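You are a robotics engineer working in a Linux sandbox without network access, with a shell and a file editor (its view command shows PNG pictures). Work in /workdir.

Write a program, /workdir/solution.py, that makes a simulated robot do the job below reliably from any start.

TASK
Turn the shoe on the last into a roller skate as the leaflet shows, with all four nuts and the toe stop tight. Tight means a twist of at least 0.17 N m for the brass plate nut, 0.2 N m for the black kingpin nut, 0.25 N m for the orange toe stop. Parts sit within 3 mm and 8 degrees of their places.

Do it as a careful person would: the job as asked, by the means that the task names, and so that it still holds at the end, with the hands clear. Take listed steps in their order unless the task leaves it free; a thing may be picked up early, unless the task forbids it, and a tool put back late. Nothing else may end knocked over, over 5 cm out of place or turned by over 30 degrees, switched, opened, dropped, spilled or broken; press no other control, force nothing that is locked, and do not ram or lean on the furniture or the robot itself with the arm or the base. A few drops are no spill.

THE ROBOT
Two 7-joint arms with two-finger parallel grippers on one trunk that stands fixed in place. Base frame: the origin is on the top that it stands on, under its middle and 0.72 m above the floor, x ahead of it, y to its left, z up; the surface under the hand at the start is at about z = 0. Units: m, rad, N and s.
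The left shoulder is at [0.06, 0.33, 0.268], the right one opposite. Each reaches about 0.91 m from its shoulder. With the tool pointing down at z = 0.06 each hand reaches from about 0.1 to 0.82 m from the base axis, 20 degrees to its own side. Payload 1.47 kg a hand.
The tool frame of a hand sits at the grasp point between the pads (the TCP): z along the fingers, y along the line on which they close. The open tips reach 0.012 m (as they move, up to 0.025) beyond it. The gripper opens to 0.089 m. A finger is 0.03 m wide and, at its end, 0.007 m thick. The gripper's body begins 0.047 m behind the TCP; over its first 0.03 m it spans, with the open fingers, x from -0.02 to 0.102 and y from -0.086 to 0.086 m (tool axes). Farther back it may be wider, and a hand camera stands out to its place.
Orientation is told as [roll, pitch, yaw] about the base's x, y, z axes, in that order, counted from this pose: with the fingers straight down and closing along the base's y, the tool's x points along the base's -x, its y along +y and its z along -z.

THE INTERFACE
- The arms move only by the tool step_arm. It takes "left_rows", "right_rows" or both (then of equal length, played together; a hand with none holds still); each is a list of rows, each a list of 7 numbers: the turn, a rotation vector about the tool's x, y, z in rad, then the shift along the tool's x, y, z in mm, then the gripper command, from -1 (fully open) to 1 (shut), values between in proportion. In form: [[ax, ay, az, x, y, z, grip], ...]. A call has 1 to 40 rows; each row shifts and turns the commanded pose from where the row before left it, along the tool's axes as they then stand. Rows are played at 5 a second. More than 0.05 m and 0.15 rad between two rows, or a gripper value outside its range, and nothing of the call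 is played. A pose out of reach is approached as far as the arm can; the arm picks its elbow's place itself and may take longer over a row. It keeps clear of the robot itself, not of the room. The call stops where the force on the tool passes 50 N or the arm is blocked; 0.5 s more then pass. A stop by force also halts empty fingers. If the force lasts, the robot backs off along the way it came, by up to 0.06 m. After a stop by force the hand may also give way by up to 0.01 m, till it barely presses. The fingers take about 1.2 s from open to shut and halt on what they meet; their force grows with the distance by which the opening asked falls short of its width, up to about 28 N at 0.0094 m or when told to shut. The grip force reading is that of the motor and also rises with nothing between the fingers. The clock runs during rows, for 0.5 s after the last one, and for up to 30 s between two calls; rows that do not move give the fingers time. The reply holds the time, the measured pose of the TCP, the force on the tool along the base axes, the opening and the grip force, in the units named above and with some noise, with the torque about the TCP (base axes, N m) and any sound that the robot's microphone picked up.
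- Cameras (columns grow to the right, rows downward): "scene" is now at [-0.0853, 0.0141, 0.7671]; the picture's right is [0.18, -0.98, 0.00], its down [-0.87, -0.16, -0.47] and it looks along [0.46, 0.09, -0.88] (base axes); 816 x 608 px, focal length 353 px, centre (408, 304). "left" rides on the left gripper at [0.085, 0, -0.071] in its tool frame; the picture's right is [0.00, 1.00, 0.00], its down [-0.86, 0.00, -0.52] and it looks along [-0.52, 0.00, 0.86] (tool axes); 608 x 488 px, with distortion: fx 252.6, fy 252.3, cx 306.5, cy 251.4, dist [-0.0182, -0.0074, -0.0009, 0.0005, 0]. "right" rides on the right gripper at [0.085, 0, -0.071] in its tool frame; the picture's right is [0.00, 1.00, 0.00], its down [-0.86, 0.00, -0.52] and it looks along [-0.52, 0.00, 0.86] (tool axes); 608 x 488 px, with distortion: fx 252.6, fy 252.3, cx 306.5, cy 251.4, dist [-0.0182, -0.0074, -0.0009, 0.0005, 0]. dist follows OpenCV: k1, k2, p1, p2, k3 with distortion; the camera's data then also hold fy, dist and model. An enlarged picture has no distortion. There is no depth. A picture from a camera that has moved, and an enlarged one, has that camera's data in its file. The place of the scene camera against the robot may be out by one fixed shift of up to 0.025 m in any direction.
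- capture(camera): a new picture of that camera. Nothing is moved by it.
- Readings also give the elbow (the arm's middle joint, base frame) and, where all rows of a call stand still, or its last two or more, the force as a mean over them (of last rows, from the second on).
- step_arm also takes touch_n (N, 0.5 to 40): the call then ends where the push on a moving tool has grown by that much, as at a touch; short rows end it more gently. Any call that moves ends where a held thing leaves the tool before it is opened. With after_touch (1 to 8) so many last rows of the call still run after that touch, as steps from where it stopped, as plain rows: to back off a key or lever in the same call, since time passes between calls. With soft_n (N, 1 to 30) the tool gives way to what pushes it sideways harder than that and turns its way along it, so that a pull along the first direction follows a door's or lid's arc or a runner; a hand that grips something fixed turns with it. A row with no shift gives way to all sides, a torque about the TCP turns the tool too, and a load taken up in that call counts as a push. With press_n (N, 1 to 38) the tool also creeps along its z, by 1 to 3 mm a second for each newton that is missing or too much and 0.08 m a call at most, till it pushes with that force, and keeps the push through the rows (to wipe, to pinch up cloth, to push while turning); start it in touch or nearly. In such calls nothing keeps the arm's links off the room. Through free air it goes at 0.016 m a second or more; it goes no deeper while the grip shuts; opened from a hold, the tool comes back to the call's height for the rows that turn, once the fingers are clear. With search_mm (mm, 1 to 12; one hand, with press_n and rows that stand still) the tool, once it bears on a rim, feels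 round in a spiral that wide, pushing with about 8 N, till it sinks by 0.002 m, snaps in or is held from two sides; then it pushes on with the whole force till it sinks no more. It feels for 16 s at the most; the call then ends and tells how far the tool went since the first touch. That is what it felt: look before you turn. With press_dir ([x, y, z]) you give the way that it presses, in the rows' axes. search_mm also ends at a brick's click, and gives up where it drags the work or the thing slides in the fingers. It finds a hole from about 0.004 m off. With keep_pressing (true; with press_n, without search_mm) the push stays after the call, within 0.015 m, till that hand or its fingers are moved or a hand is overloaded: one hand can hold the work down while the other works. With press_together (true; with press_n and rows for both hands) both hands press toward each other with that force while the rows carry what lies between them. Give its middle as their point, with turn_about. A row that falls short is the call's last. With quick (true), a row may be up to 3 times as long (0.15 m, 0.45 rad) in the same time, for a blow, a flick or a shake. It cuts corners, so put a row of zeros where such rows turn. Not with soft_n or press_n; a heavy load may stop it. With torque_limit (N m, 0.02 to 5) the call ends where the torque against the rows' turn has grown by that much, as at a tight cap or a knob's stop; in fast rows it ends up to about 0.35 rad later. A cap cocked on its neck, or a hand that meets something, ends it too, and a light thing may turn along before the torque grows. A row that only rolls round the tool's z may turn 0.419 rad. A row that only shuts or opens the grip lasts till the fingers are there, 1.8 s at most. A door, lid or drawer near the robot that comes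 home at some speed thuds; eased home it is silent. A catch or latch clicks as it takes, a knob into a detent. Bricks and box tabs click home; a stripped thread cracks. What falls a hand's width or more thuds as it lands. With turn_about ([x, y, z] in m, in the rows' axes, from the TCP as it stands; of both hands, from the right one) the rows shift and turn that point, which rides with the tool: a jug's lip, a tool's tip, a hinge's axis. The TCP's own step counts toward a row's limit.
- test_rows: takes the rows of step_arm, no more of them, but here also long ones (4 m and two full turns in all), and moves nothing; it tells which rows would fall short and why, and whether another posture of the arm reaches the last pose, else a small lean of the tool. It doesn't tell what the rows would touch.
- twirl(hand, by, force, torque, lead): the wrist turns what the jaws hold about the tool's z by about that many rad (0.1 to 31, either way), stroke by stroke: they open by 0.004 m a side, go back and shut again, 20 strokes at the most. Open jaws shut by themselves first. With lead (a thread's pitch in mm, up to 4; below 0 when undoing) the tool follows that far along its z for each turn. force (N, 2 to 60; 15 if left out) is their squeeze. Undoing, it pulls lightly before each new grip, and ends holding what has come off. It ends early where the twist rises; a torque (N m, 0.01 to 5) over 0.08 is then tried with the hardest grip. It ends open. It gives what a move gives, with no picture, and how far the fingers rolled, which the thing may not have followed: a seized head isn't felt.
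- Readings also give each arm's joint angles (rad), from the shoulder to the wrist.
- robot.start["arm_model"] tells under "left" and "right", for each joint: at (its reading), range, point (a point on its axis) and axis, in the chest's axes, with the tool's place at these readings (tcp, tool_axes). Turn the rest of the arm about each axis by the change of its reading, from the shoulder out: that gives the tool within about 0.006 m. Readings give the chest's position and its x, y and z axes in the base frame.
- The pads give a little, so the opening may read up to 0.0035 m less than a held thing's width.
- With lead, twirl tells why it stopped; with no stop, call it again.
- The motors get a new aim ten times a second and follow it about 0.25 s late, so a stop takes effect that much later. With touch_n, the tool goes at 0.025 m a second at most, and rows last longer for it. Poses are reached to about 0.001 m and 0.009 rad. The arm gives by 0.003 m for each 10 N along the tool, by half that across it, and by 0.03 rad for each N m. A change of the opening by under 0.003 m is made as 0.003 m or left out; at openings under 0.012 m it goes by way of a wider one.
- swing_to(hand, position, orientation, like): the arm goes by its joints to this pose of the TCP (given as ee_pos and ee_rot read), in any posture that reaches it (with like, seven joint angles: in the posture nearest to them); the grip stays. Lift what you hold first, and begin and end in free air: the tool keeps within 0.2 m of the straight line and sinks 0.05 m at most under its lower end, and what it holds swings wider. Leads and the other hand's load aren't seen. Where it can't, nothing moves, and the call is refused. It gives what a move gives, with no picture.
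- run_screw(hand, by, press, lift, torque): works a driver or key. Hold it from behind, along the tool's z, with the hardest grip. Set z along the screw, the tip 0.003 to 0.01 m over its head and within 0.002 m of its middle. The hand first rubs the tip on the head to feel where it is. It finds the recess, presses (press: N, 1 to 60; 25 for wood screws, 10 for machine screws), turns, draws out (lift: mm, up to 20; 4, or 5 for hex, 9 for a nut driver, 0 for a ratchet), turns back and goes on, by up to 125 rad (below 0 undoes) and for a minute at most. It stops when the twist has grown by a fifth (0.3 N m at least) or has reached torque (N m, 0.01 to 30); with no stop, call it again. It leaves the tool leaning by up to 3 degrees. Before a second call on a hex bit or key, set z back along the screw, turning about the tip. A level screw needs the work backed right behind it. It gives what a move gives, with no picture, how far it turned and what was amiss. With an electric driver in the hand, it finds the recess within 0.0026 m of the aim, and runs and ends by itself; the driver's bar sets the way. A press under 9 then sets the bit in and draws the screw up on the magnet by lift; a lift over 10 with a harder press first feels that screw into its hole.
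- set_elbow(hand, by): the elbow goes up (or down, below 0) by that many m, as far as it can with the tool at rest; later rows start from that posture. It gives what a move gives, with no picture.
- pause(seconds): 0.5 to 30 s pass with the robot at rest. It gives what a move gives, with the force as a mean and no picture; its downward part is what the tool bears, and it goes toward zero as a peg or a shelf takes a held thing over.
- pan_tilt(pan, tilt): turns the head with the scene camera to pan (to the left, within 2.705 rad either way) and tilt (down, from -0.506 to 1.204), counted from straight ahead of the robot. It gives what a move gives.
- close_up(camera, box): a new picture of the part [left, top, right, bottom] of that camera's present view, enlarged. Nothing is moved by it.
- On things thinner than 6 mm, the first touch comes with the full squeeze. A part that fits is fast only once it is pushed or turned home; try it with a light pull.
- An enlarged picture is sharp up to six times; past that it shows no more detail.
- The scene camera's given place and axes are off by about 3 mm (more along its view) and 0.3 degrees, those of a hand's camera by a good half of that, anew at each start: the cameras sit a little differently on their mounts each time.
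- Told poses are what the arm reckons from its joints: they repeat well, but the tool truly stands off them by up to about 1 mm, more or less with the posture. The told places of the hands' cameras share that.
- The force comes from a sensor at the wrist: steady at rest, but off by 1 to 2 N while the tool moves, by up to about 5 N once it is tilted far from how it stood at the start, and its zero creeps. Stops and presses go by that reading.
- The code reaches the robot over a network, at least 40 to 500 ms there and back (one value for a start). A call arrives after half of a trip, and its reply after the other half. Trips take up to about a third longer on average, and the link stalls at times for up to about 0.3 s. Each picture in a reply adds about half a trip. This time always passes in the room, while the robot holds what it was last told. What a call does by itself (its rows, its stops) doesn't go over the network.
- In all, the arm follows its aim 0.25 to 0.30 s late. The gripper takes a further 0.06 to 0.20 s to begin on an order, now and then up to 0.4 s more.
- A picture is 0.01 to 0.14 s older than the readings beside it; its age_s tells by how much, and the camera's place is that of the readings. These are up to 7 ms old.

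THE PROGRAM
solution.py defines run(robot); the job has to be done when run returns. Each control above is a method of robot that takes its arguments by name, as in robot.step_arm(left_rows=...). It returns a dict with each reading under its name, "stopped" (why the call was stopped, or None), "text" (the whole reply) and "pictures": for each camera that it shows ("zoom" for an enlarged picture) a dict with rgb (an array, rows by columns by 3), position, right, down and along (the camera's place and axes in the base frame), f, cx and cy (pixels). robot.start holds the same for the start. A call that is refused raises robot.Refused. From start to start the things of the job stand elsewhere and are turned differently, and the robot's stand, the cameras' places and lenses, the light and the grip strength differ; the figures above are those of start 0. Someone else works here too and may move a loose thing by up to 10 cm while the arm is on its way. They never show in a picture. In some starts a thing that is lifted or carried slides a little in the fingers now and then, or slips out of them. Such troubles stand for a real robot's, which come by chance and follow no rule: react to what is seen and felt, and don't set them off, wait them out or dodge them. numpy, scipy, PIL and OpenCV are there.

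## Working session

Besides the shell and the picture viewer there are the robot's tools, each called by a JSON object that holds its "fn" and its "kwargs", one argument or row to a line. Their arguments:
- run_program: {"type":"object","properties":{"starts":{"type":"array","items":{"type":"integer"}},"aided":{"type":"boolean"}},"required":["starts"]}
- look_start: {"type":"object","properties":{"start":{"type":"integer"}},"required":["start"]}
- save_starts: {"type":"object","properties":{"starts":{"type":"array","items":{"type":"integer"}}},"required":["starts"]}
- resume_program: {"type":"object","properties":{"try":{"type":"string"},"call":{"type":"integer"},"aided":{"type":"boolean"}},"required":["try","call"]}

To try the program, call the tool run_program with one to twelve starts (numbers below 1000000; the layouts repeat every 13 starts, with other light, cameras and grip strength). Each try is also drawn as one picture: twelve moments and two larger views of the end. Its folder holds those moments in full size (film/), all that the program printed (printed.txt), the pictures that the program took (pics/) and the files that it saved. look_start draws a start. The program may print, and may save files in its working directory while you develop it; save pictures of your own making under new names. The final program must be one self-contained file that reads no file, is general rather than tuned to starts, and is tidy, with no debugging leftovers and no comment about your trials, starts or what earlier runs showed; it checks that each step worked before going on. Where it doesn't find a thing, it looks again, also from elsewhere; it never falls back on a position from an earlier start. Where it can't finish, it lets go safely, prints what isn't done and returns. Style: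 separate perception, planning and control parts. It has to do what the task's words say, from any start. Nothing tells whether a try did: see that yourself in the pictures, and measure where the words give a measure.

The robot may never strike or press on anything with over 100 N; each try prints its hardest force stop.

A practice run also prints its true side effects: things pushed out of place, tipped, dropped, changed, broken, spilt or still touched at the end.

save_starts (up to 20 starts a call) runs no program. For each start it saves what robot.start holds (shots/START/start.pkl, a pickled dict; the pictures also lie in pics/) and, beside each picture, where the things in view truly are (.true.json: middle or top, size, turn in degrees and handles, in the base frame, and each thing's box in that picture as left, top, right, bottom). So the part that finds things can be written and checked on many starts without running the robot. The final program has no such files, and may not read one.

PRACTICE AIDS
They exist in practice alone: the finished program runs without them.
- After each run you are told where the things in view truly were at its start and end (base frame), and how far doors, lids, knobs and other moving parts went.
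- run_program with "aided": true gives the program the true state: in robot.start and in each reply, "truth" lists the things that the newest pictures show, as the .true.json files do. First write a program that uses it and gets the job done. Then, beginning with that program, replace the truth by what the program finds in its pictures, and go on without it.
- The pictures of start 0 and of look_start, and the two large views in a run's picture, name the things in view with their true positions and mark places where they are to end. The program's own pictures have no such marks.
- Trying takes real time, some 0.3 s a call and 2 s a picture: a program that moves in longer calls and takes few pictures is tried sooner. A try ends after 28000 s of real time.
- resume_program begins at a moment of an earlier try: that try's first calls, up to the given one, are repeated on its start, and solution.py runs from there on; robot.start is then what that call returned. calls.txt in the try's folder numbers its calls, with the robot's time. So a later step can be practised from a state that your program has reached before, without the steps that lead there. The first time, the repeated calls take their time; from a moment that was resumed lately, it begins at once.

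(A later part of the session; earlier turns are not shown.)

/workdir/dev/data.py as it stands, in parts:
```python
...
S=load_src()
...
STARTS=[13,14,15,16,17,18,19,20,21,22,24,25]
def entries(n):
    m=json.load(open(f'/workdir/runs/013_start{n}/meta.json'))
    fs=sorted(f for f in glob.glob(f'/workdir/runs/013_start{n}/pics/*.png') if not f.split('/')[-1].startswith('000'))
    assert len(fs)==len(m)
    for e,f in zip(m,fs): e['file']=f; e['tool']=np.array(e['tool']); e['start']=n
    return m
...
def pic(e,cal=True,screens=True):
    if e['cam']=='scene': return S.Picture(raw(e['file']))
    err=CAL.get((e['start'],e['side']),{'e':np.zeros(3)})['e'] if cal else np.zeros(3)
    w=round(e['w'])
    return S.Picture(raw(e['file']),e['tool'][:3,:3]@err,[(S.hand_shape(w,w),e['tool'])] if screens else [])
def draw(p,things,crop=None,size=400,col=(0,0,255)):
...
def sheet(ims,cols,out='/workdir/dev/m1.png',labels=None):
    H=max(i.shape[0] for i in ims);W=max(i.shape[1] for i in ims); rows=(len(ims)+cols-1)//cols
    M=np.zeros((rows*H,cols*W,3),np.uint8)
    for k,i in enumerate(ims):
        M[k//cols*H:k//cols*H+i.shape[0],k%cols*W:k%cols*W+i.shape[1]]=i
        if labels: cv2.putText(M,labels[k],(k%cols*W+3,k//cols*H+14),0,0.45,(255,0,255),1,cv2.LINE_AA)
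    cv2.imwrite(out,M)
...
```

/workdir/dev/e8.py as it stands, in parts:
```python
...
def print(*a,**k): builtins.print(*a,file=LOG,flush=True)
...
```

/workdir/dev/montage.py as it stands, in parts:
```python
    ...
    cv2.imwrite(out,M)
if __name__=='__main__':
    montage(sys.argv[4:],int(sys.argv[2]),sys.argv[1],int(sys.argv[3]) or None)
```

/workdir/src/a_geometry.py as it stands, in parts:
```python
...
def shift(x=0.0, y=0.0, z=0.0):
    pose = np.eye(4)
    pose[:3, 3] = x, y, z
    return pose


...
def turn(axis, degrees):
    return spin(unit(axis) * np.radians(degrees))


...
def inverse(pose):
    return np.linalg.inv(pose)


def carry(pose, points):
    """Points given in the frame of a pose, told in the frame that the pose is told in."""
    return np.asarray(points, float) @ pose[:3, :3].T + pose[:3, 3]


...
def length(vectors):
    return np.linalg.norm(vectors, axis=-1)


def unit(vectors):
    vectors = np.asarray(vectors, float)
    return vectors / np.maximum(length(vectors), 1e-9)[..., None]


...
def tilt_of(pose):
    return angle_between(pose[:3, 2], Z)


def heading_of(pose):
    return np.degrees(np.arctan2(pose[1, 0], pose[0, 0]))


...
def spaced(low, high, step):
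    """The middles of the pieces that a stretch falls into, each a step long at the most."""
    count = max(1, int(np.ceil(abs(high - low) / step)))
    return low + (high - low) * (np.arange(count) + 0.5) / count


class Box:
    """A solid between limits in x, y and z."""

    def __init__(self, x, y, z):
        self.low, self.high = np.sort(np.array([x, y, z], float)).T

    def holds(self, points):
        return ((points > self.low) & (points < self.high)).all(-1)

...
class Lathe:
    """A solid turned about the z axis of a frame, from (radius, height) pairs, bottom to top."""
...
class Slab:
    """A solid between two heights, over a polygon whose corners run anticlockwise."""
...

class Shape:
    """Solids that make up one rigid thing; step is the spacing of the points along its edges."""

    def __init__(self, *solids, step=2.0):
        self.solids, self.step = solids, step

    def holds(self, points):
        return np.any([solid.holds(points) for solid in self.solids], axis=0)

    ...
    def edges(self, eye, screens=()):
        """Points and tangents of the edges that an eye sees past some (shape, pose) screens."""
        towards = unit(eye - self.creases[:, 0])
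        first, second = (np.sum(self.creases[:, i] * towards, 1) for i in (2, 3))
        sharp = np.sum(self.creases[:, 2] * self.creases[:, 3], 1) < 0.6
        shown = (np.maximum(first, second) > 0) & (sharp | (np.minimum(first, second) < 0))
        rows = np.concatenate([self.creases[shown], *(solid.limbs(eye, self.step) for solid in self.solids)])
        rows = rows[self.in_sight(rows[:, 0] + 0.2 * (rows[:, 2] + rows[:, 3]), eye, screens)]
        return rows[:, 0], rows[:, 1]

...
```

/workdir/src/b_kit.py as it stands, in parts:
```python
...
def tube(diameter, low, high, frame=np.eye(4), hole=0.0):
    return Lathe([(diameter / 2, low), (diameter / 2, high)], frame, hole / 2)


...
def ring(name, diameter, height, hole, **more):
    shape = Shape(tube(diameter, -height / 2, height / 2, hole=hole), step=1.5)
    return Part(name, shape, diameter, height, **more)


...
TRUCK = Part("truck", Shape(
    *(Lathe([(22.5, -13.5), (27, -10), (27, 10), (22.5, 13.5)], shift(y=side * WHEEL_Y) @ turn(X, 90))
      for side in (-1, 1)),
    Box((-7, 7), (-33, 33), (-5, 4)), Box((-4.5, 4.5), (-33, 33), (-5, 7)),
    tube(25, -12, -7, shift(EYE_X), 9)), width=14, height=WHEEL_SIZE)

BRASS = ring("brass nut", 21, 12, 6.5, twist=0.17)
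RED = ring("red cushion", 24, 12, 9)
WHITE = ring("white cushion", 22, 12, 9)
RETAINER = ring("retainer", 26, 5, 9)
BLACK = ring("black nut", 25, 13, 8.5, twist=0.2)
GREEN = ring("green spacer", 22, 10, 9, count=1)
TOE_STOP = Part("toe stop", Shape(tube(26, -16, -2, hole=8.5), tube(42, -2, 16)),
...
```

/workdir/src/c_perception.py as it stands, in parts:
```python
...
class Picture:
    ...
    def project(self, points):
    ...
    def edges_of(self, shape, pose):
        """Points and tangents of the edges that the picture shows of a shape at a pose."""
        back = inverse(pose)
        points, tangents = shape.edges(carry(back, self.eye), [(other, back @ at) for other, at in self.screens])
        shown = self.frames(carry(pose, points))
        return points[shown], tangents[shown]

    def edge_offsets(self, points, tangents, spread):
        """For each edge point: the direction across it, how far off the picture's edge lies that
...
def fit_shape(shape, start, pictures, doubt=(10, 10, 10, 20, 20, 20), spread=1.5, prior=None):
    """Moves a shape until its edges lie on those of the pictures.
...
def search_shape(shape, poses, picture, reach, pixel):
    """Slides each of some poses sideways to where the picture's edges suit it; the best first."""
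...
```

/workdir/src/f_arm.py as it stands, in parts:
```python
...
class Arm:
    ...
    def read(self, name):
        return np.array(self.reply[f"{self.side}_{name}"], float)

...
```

View /workdir/dev/m1.png

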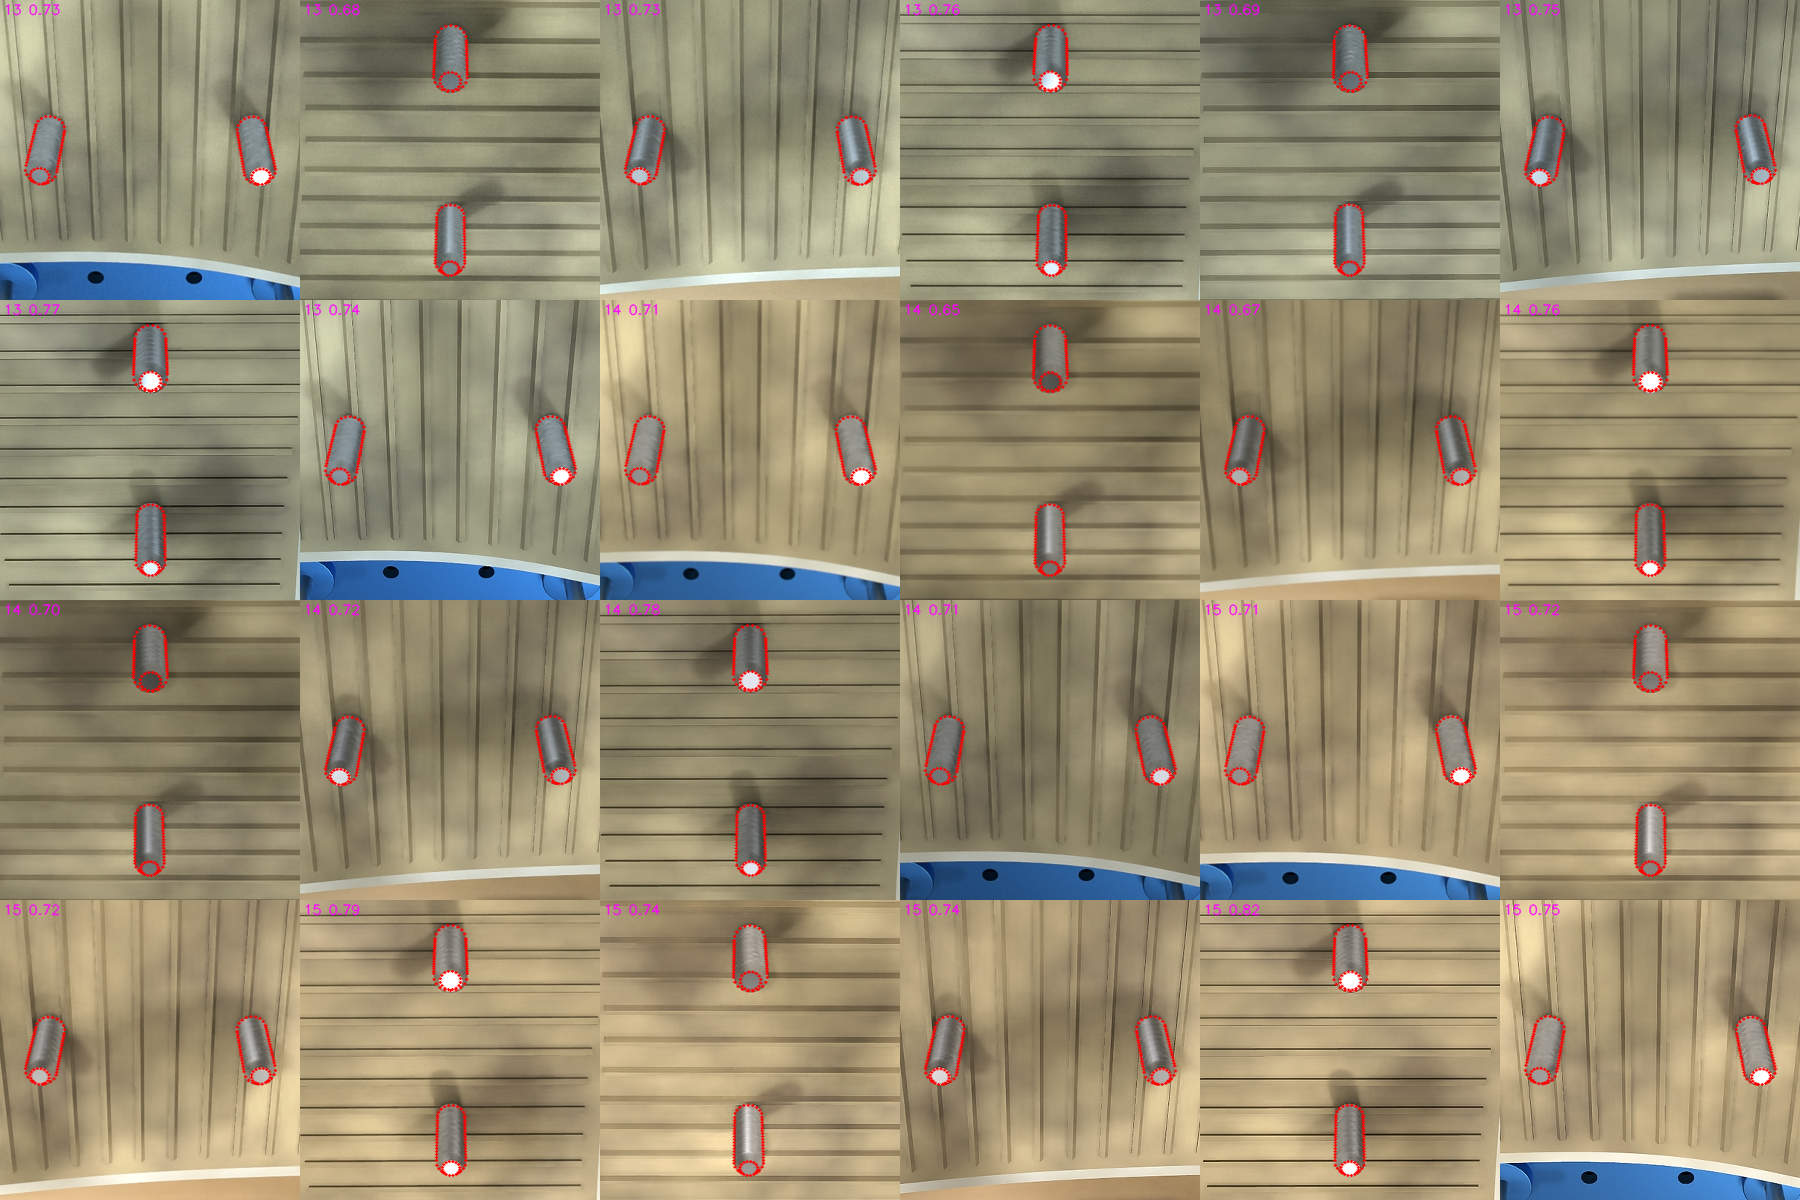

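```bash
cd /workdir/dev && cat >> data.py <<'E'
NAMES={'brass plate nut':'BRASS','red truck cushion':'RED','white truck cushion':'WHITE','cushion retainer':'RETAINER','black kingpin nut':'BLACK','green toe spacer':'GREEN','orange toe stop':'TOE_STOP','skate truck':'TRUCK','blue skate plate':'PLATE'}
def groups(n):
    """per part: (truth, wide entry, zoom entries)"""
    out=[]
    for e in entries(n):
        if e['tag'] in NAMES:
            if e['cam']!='zoom': out.append([None,e,[]])
            else: out[-1][2].append(e)
    for g in out:
        e=g[2][0]; p=pic(e)
        c=[t for t in e['truth'] if t['name']==e['tag']]
        if c: g[0]=min(c,key=lambda t:np.linalg.norm(p.project(np.array(t['centre'])*1000)-p.size/2))
    return [g for g in out if g[0] is not None and np.linalg.norm(pic(g[2][0]).project(np.array(g[0]['centre'])*1000)-(304,244))<200]
E
cat > t_dims.py <<'E'
from data import *
np.set_printoptions(precision=2,suppress=True,linewidth=150)
G=[g for n in STARTS for g in groups(n)]
def mk(name,v):
    if name=='TOE_STOP': return S.Shape(S.tube(v[3],-16,16-v[1],hole=8.5),S.Lathe([(v[0]/2,16-v[1]),(v[0]/2,16-v[2]),(v[0]/2-v[2],16)]))
    return S.Shape(S.tube(v[0],-v[1]/2,v[1]/2,hole=v[2]),step=1.5)
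for tag,name in list(NAMES.items())[:6]:
    P=getattr(S,name); gs=[g for g in G if g[0]['name']==tag and g[0]['tilt']==0 and len(g[2])==2][:10]
    pics=[[pic(e) for e in g[2]] for g in gs]; poses=[S.shift(*np.array(g[0]['centre'])*1000) for g in gs]
    v=np.array([P.width,P.height,P.shape.solids[0].bore*2],float)
    def score(v,keep=False):
        sh=mk(name,v); fs=[S.fit_shape(sh,T,ps,(10,10,10,.1,.1,.1),0.8 if keep else 0.4) for T,ps in zip(poses,pics)]
        if keep: poses[:]=[f.pose for f in fs]
        return np.mean([f.quality for f in fs])
    score(v,True); best=score(v,True)
    for st in (0.6,0.3,0.3):
        for i in range(3):
            for sg in (-1,1):
                w=v.copy(); w[i]+=sg*st; s=score(w)
                if s>best: best,v=s,w; break
        best=score(v,True)
    d=np.array([T[:3,3]-np.array(g[0]['centre'])*1000 for T,g in zip(poses,gs)])
    print(name,gs[0][0]['size'],v,round(best,2),'mean',d.mean(0),'sd',d.std(0),'z',np.array([T[2,3] for T in poses]).round(1),flush=True)
E
time python3 t_dims.py
```

```text
BRASS [0.021, 0.02, 0.012] [20.7 12.   6.5] 0.65 mean [ 0.17 -0.2   0.05] sd [0.63 0.7  0.84] z [16.8 16.8 16.1 18.4 16.6 18.4 18.  16.2 16.8 16.4]
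RED [0.024, 0.023, 0.012] [23.7 11.7  9.6] 0.8 mean [-0.03 -0.29 -0.21] sd [0.63 0.66 0.35] z [16.7 16.8 17.6 16.7 16.2 16.9 16.6 16.6 16.9 17. ]
WHITE [0.022, 0.021, 0.012] [21.7 11.7  9.3] 0.84 mean [-0.02  0.21  0.03] sd [0.77 0.47 0.73] z [17.4 18.1 16.3 16.4 16.8 16.5 18.4 16.6 17.3 16.4]
RETAINER [0.026, 0.025, 0.005] [25.4  4.7  9.9] 0.8 mean [ 0.06 -0.08 -0.03] sd [0.71 0.57 0.34] z [20.6 21.2 20.5 21.1 21.  20.7 21.6 20.7 21.3 21.1]
BLACK [0.025, 0.024, 0.013] [24.7 12.4  8.5] 0.58 mean [0.04 0.15 0.24] sd [0.76 0.55 0.52] z [16.9 16.7 17.  16.4 18.2 17.1 17.9 17.6 17.1 17.5]
GREEN [0.022, 0.021, 0.01] [21.4 10.   9.9] 0.77 mean [-0.01 -0.18 -0.33] sd [0.37 0.42 0.37] z [15.6 15.3 15.3 16.4 16.  15.3 16.  15.2 15.8 15.6]
real	0m33.040s
user	0m32.034s
sys	0m0.372s
```

```bash
cd /workdir && python3 - <<'E'
import re
s=open('src/b_kit.py').read()
s=s.replace('''BRASS = ring("brass nut", 21, 12, 6.5, twist=0.17)
RED = ring("red cushion", 24, 12, 9)
WHITE = ring("white cushion", 22, 12, 9)
RETAINER = ring("retainer", 26, 5, 9)
BLACK = ring("black nut", 25, 13, 8.5, twist=0.2)
GREEN = ring("green spacer", 22, 10, 9, count=1)''','''BRASS = ring("brass nut", 20.7, 12, 6.5, twist=0.17)
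RED = ring("red cushion", 23.8, 12, 9.6)
WHITE = ring("white cushion", 21.8, 12, 9.4)
RETAINER = ring("retainer", 25.6, 5, 9.8)
BLACK = ring("black nut", 24.7, 12.6, 8.5, twist=0.2)
GREEN = ring("green spacer", 21.6, 10, 9.8, count=1)''')
open('src/b_kit.py','w').write(s)
E
cd dev && cat > t_truck.py <<'E'
from data import *
np.set_printoptions(precision=2,suppress=True,linewidth=150)
ims=[];lab=[]
for n in (22,25,18):
  for t,w,zs in groups(n):
    if t['name']=='skate truck':
        ps=[pic(e) for e in zs]; c=np.array(t['centre'])*1000
        hyp=[S.shift(c[0],c[1],38)@S.turn(S.Z,t['yaw']+180+a)@S.turn(S.Y,23) for a in (-8,0,8)]
        f=S.search_shape(S.TRUCK.shape,hyp,ps[0],20,1.0)[0]
        f=S.fit_shape(S.TRUCK.shape,f.pose,ps[:1],spread=3); f=S.fit_shape(S.TRUCK.shape,f.pose,ps,spread=3)
        print(t,f.pose[:3,3],S.tilt_of(f.pose),S.heading_of(f.pose),f.quality)
        for p in ps: ims.append(draw(p,[(S.TRUCK.shape,f.pose)],1.05,500))
sheet(ims,4)
E
python3 t_truck.py
```

```text
{'name': 'skate truck', 'centre': [0.316, -0.332, 0.035], 'size': [0.064, 0.124, 0.054], 'yaw': 1.0, 'tilt': 23, 'foot_top_z': [-0.002, 0.073]} [ 320.53 -332.78   38.67] 24.189576029932933 -179.39947150350815 0.5655293250101954
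{'name': 'skate truck', 'centre': [0.207, -0.207, 0.035], 'size': [0.064, 0.124, 0.054], 'yaw': -133.0, 'tilt': 23, 'foot_top_z': [-0.002, 0.073]} [ 203.64 -210.96   39.86] 25.060395040019152 47.26874649318414 0.5421147649229817
{'name': 'skate truck', 'centre': [0.415, -0.395, 0.025], 'size': [0.064, 0.124, 0.054], 'yaw': 90.0, 'tilt': 26, 'foot_top_z': [-0.013, 0.063]} [ 415.56 -391.16   28.73] 28.04265347230139 -89.29169016867728 0.5868684176796558
{'name': 'skate truck', 'centre': [0.222, -0.208, 0.035], 'size': [0.064, 0.124, 0.054], 'yaw': -125.0, 'tilt': 23, 'foot_top_z': [-0.002, 0.073]} [ 220.26 -213.01   38.96] 24.435860319746354 55.68652813146054 0.5652485447922236
{'name': 'skate truck', 'centre': [0.355, -0.399, 0.025], 'size': [0.064, 0.124, 0.054], 'yaw': 92.0, 'tilt': 23, 'foot_top_z': [-0.012, 0.062]} [ 355.07 -394.93   29.  ] 24.572129493279775 -87.19095698764204 0.5709019246187147
{'name': 'skate truck', 'centre': [0.258, -0.171, 0.035], 'size': [0.064, 0.124, 0.054], 'yaw': -45.0, 'tilt': 23, 'foot_top_z': [-0.002, 0.073]} [ 262.05 -174.52   40.29] 24.68374825032064 134.67825058722002 0.5099566197420786
```

View /workdir/dev/m1.png

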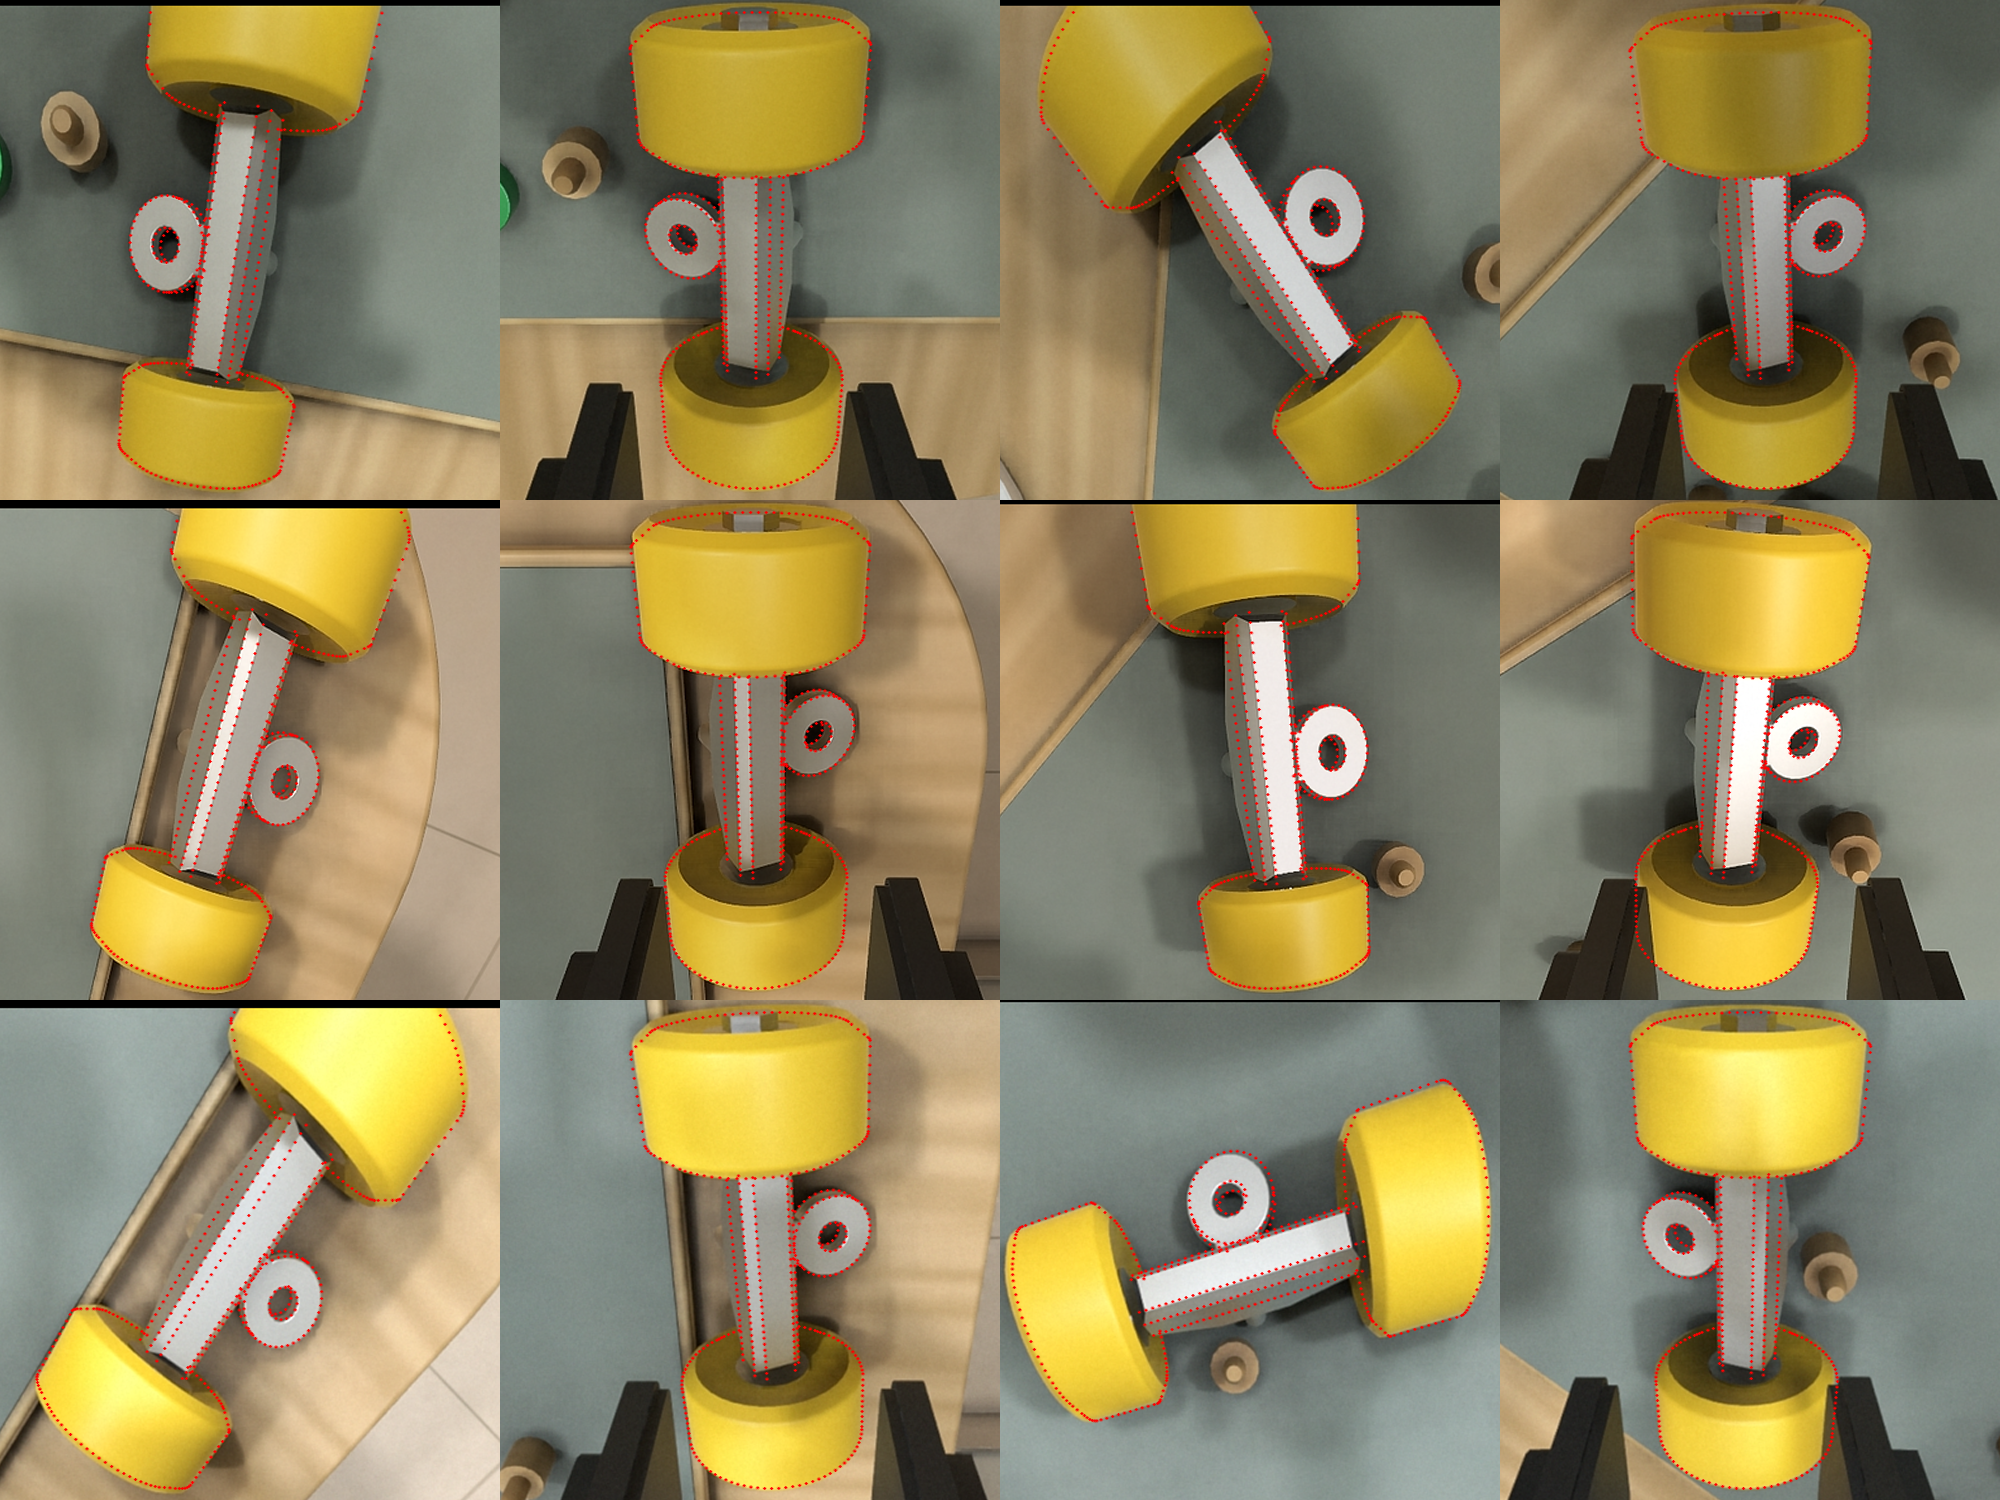

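```bash
cd /workdir && python3 - <<'E'
s=open('src/a_geometry.py').read()
a=s.index('class Box:'); b=s.index('class Shape:')
new='''class Solid:
    """A solid in a frame of its own.

    Its edges are told as rows of a point, the tangent and the normals of the two faces that meet.
    """

    def __init__(self, frame):
        self.frame, self.back = frame, inverse(frame)

    def placed(self, rows):
        rows = np.reshape(rows, (-1, 4, 3)) @ self.frame[:3, :3].T
        rows[:, 0] += self.frame[:3, 3]
        return rows

    def limbs(self, eye, step):
        """The edges along which round faces turn away from an eye."""
        return self.placed([])


class Prism(Solid):
    """A solid between two heights, over a polygon whose corners run anticlockwise."""

    def __init__(self, corners, z, frame=np.eye(4)):
        super().__init__(frame)
        self.corners, self.z = np.array(corners, float), z
        self.low, self.high = np.r_[self.corners.min(0), z[0]], np.r_[self.corners.max(0), z[1]]

    def covers(self, points):
        x, y = points[..., 0, None], points[..., 1, None]
        (x0, y0), (x1, y1) = self.corners.T, np.roll(self.corners, -1, 0).T
        crossing = ((y0 > y) != (y1 > y)) & (x < x0 + (y - y0) * (x1 - x0) / (y1 - y0 + 1e-12))
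        return crossing.sum(-1) % 2 == 1

    def holds(self, points):
        points = carry(self.back, points)
        inside = ((points > self.low) & (points < self.high)).all(-1)
        inside[inside] = self.covers(points[inside])
        return inside

    def creases(self, step):
        corners = np.c_[self.corners, 0 * self.corners[:, 0]]
        sides = np.roll(corners, -1, 0) - corners
        normals, rows = np.cross(unit(sides), Z), []
        for corner, side, normal, last in zip(corners, sides, normals, np.roll(normals, 1, 0)):
            rows += [[corner + z * Z, Z, last, normal] for z in spaced(*self.z, step)]
            rows += [[corner + share * side + z * Z, unit(side), normal, face]
                     for share in spaced(0, 1, step / length(side)) for z, face in zip(self.z, (-Z, Z))]
        return self.placed(rows)

    def skin(self, step):
        """Points all over the surface."""
        rim = np.concatenate([np.linspace(a, b, int(np.ceil(length(b - a) / step)), endpoint=False)
                              for a, b in zip(self.corners, np.roll(self.corners, -1, 0))])
        face = np.stack(np.meshgrid(*(spaced(self.low[i], self.high[i], step) for i in (0, 1))), -1).reshape(-1, 2)
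        layers = [(rim, z) for z in np.linspace(*self.z, 1 + int(np.ceil(np.ptp(self.z) / step)))]
        layers += [(face[self.covers(face)], z) for z in self.z]
        return carry(self.frame, np.concatenate([np.c_[points, np.full(len(points), z)] for points, z in layers]))


class Box(Prism):
    """A solid between limits in x, y and z."""

    def __init__(self, x, y, z):
        (x0, x1), (y0, y1) = sorted(x), sorted(y)
        super().__init__([(x0, y0), (x1, y0), (x1, y1), (x0, y1)], sorted(z))

    def holds(self, points):
        return ((points > self.low) & (points < self.high)).all(-1)


class Lathe(Solid):
    """A solid turned about the z axis, from (radius, height) pairs, bottom to top."""

    def __init__(self, profile, frame=np.eye(4), bore=0.0):
        super().__init__(frame)
        self.profile, self.bore = np.array(profile, float), bore
        self.corners = np.vstack([[bore, self.profile[0, 1]], self.profile, [bore, self.profile[-1, 1]]])
        self.normals = unit(np.roll(self.corners, -1, 0) - self.corners)[:, ::-1] * (1, -1)

    def holds(self, points):
        x, y, z = np.moveaxis(carry(self.back, points), -1, 0)
        radius = np.hypot(x, y)
        return (radius < np.interp(z, *self.profile.T[::-1], left=-1, right=-1)) & (radius >= self.bore)

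    def swept(self, angles, point, tangent, first, second):
        """Edge rows from (radius, height) vectors; with no tangent they run round the axis."""
        outward = np.stack([np.cos(angles), np.sin(angles), 0 * angles], -1)
        point, first, second = (v[..., :1] * outward + v[..., 1:] * Z for v in (point, first, second))
        along = np.cross(Z, outward) if tangent is None else tangent[0] * outward + tangent[1] * Z
        return self.placed(np.stack([point, along, first, second], 1))

    def creases(self, step):
        return np.concatenate([
            self.swept(spaced(0, 2 * np.pi, min(step / corner[0], 0.4)), corner, None, last, normal)
            for corner, normal, last in zip(self.corners, self.normals, np.roll(self.normals, 1, 0)) if corner[0]])

    def limbs(self, eye, step):
        x, y, z = carry(self.back, eye)
        rows = [self.placed([])]
        for low, high, normal in zip(self.corners[1:-2], self.corners[2:-1], self.normals[1:-2]):
            cosine = (normal @ low - normal[1] * z) / max(normal[0] * np.hypot(x, y), 1e-9)
            if abs(cosine) < 0.95:
                points = low + spaced(0, 1, step / length(high - low))[:, None] * (high - low)
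                for sign in (-1, 1):
                    angles = np.full(len(points), np.arctan2(y, x) + sign * np.arccos(cosine))
                    rows.append(self.swept(angles, points, unit(high - low), normal, normal))
        return np.concatenate(rows)

    def skin(self, step):
        rows = []
        for low, high, normal in zip(self.corners[:-1], self.corners[1:], self.normals):
            for point in np.linspace(low, high, int(np.ceil(length(high - low) / step)), endpoint=False):
                angles = spaced(0, 2 * np.pi, min(step / max(point[0], 1e-3), 0.8))
                rows.append(self.swept(angles, point, None, normal, normal)[:, 0])
        return np.concatenate(rows)


'''
s=s[:a]+new+s[b:]
s=s.replace("self.creases[:, 3], 1) < 0.6","self.creases[:, 3], 1) < 0.78")
open('src/a_geometry.py','w').write(s)
s=open('src/b_kit.py').read().replace('Slab(','Prism(')
open('src/b_kit.py','w').write(s)
E
cd dev && cat > t_dims2.py <<'E'
from data import *
np.set_printoptions(precision=2,suppress=True,linewidth=170)
G=[g for n in STARTS for g in groups(n)]
def optimise(mk,v,pics,poses,doubt,steps=(0.8,0.4,0.4,0.2),spread=0.5):
    keys=list(v)
    def score(v,keep=False):
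        sh=mk(**v)
        if keep: poses[:]=[S.fit_shape(sh,T,ps,doubt,1.5).pose for T,ps in zip(poses,pics)]
        su=[]
        for T,ps in zip(poses,pics):
            for p in ps:
                a,b=p.edges_of(sh,T)
                if len(a): su.extend(p.edge_offsets(S.carry(T,a),b@T[:3,:3].T,spread)[2])
        return np.mean(su)
    best=score(v,True)
    for st in steps:
        for k in keys:
            for sg in (-1,1):
                moved=False
                for _ in range(3):
                    w=dict(v); w[k]=round(w[k]+sg*st,2); s=score(w)
                    if s<=best: break
                    best,v,moved=s,w,True
                if moved: break
        best=score(v,True); print(round(best,3),v,flush=True)
    return v
def truck(R,r1,y0,y1,c,hub,hy,top,tw,tz,bz,belly,bl,ex,ed,eh,e0,e1):
    return S.Shape(*(S.Lathe([(r1,y0),(R,y0+c),(R,y1-c),(r1,y1)],S.turn(S.X,90*sd)) for sd in (-1,1)),
        S.Prism([(7,bz),(7,tz),(tw,top),(-tw,top),(-7,tz),(-7,bz)],(-hy,hy),S.turn(S.X,90)),
        S.Prism([(-bl,belly),(bl,belly),(hy,bz),(-hy,bz)],(-7,7),S.turn(S.Z,90)@S.turn(S.X,90)),
        *(S.tube(hub,hy,y0,S.turn(S.X,90*sd)) for sd in (-1,1)),
        S.tube(ed,e0,e1,S.shift(ex),eh))
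if __name__=='__main__':
    gs=[g for g in G if g[0]['name']=='skate truck' and g[0]['tilt']==23 and len(g[2])==2][:7]
    pics=[[pic(e) for e in g[2]] for g in gs]; poses=[]
    for (t,w,zs),ps in zip(gs,pics):
        c=np.array(t['centre'])*1000
        hyp=[S.shift(c[0],c[1],c[2]+3)@S.turn(S.Z,t['yaw']+180+a)@S.turn(S.Y,23) for a in (-4,0,4)]
        f=S.search_shape(S.TRUCK.shape,hyp,ps[0],12,1.0)[0]
        poses.append(S.fit_shape(S.TRUCK.shape,f.pose,ps,(10,10,1,10,.3,10),spread=3).pose)
    v=dict(R=27,r1=23,y0=32,y1=62,c=4,hub=20,hy=31,top=7,tw=4.5,tz=4,bz=-5,belly=-12,bl=11.5,ex=24.5,ed=25,eh=9.6,e0=-12,e1=-7)
    v=optimise(truck,v,pics,poses,(10,10,1,10,1,10),(0.8,0.8,0.4,0.4,0.2))
    for T,g in zip(poses,gs): print(T[:3,3],S.tilt_of(T),S.carry(S.inverse(T),np.array(g[0]['centre'])*1000))
    sheet([draw(p,[(truck(**v),T)],1.05,500) for T,ps in list(zip(poses,pics))[:4] for p in ps],4)
E
time python3 t_dims2.py
```

```text
0.687 {'R': 26.2, 'r1': 23, 'y0': 32, 'y1': 62, 'c': 4, 'hub': 17.6, 'hy': 29.4, 'top': 7, 'tw': 4.5, 'tz': 4, 'bz': -6.6, 'belly': -13.6, 'bl': 10.7, 'ex': 24.5, 'ed': 25, 'eh': 9.6, 'e0': -11.2, 'e1': -7}
0.699 {'R': 26.2, 'r1': 23, 'y0': 32, 'y1': 62, 'c': 4, 'hub': 16.0, 'hy': 29.4, 'top': 7, 'tw': 4.5, 'tz': 4, 'bz': -6.6, 'belly': -13.6, 'bl': 10.7, 'ex': 24.5, 'ed': 25, 'eh': 9.6, 'e0': -11.2, 'e1': -7}
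0.701 {'R': 26.2, 'r1': 23, 'y0': 32, 'y1': 62, 'c': 4, 'hub': 16.0, 'hy': 29.8, 'top': 7, 'tw': 4.5, 'tz': 4, 'bz': -6.2, 'belly': -13.6, 'bl': 10.7, 'ex': 24.5, 'ed': 25, 'eh': 9.2, 'e0': -10.8, 'e1': -7}
0.701 {'R': 26.2, 'r1': 23, 'y0': 32, 'y1': 62, 'c': 4, 'hub': 16.0, 'hy': 29.8, 'top': 7, 'tw': 4.5, 'tz': 4, 'bz': -6.2, 'belly': -13.6, 'bl': 10.7, 'ex': 24.5, 'ed': 25, 'eh': 9.2, 'e0': -10.8, 'e1': -7}
0.712 {'R': 26.2, 'r1': 23, 'y0': 31.8, 'y1': 62, 'c': 4, 'hub': 15.8, 'hy': 30.0, 'top': 7, 'tw': 4.5, 'tz': 4, 'bz': -6.2, 'belly': -13.8, 'bl': 10.7, 'ex': 24.5, 'ed': 25, 'eh': 9.2, 'e0': -11.0, 'e1': -7}
[ 364.22 -179.1    37.8 ] 24.610550588189618 [ 5.53 -0.81 -0.55]
[ 205.89 -199.64   37.97] 24.169709401759295 [ 5.67 -0.5  -0.71]
[ 217.53 -312.12   38.17] 24.03372659182721 [ 5.44 -0.38 -1.05]
[ 317.9  -263.19   37.83] 24.312864728704177 [ 4.8   0.02 -0.94]
[ 202.06 -177.87   38.29] 24.197014735281115 [ 4.65  0.32 -1.52]
[ 355.01 -394.93   27.24] 24.06373455614168 [ 4.62 -0.18 -0.39]
[ 261.58 -175.1    37.31] 24.28479978619356 [ 5.9  -0.35  0.13]
real	0m36.595s
user	0m36.565s
sys	0m0.220s
```

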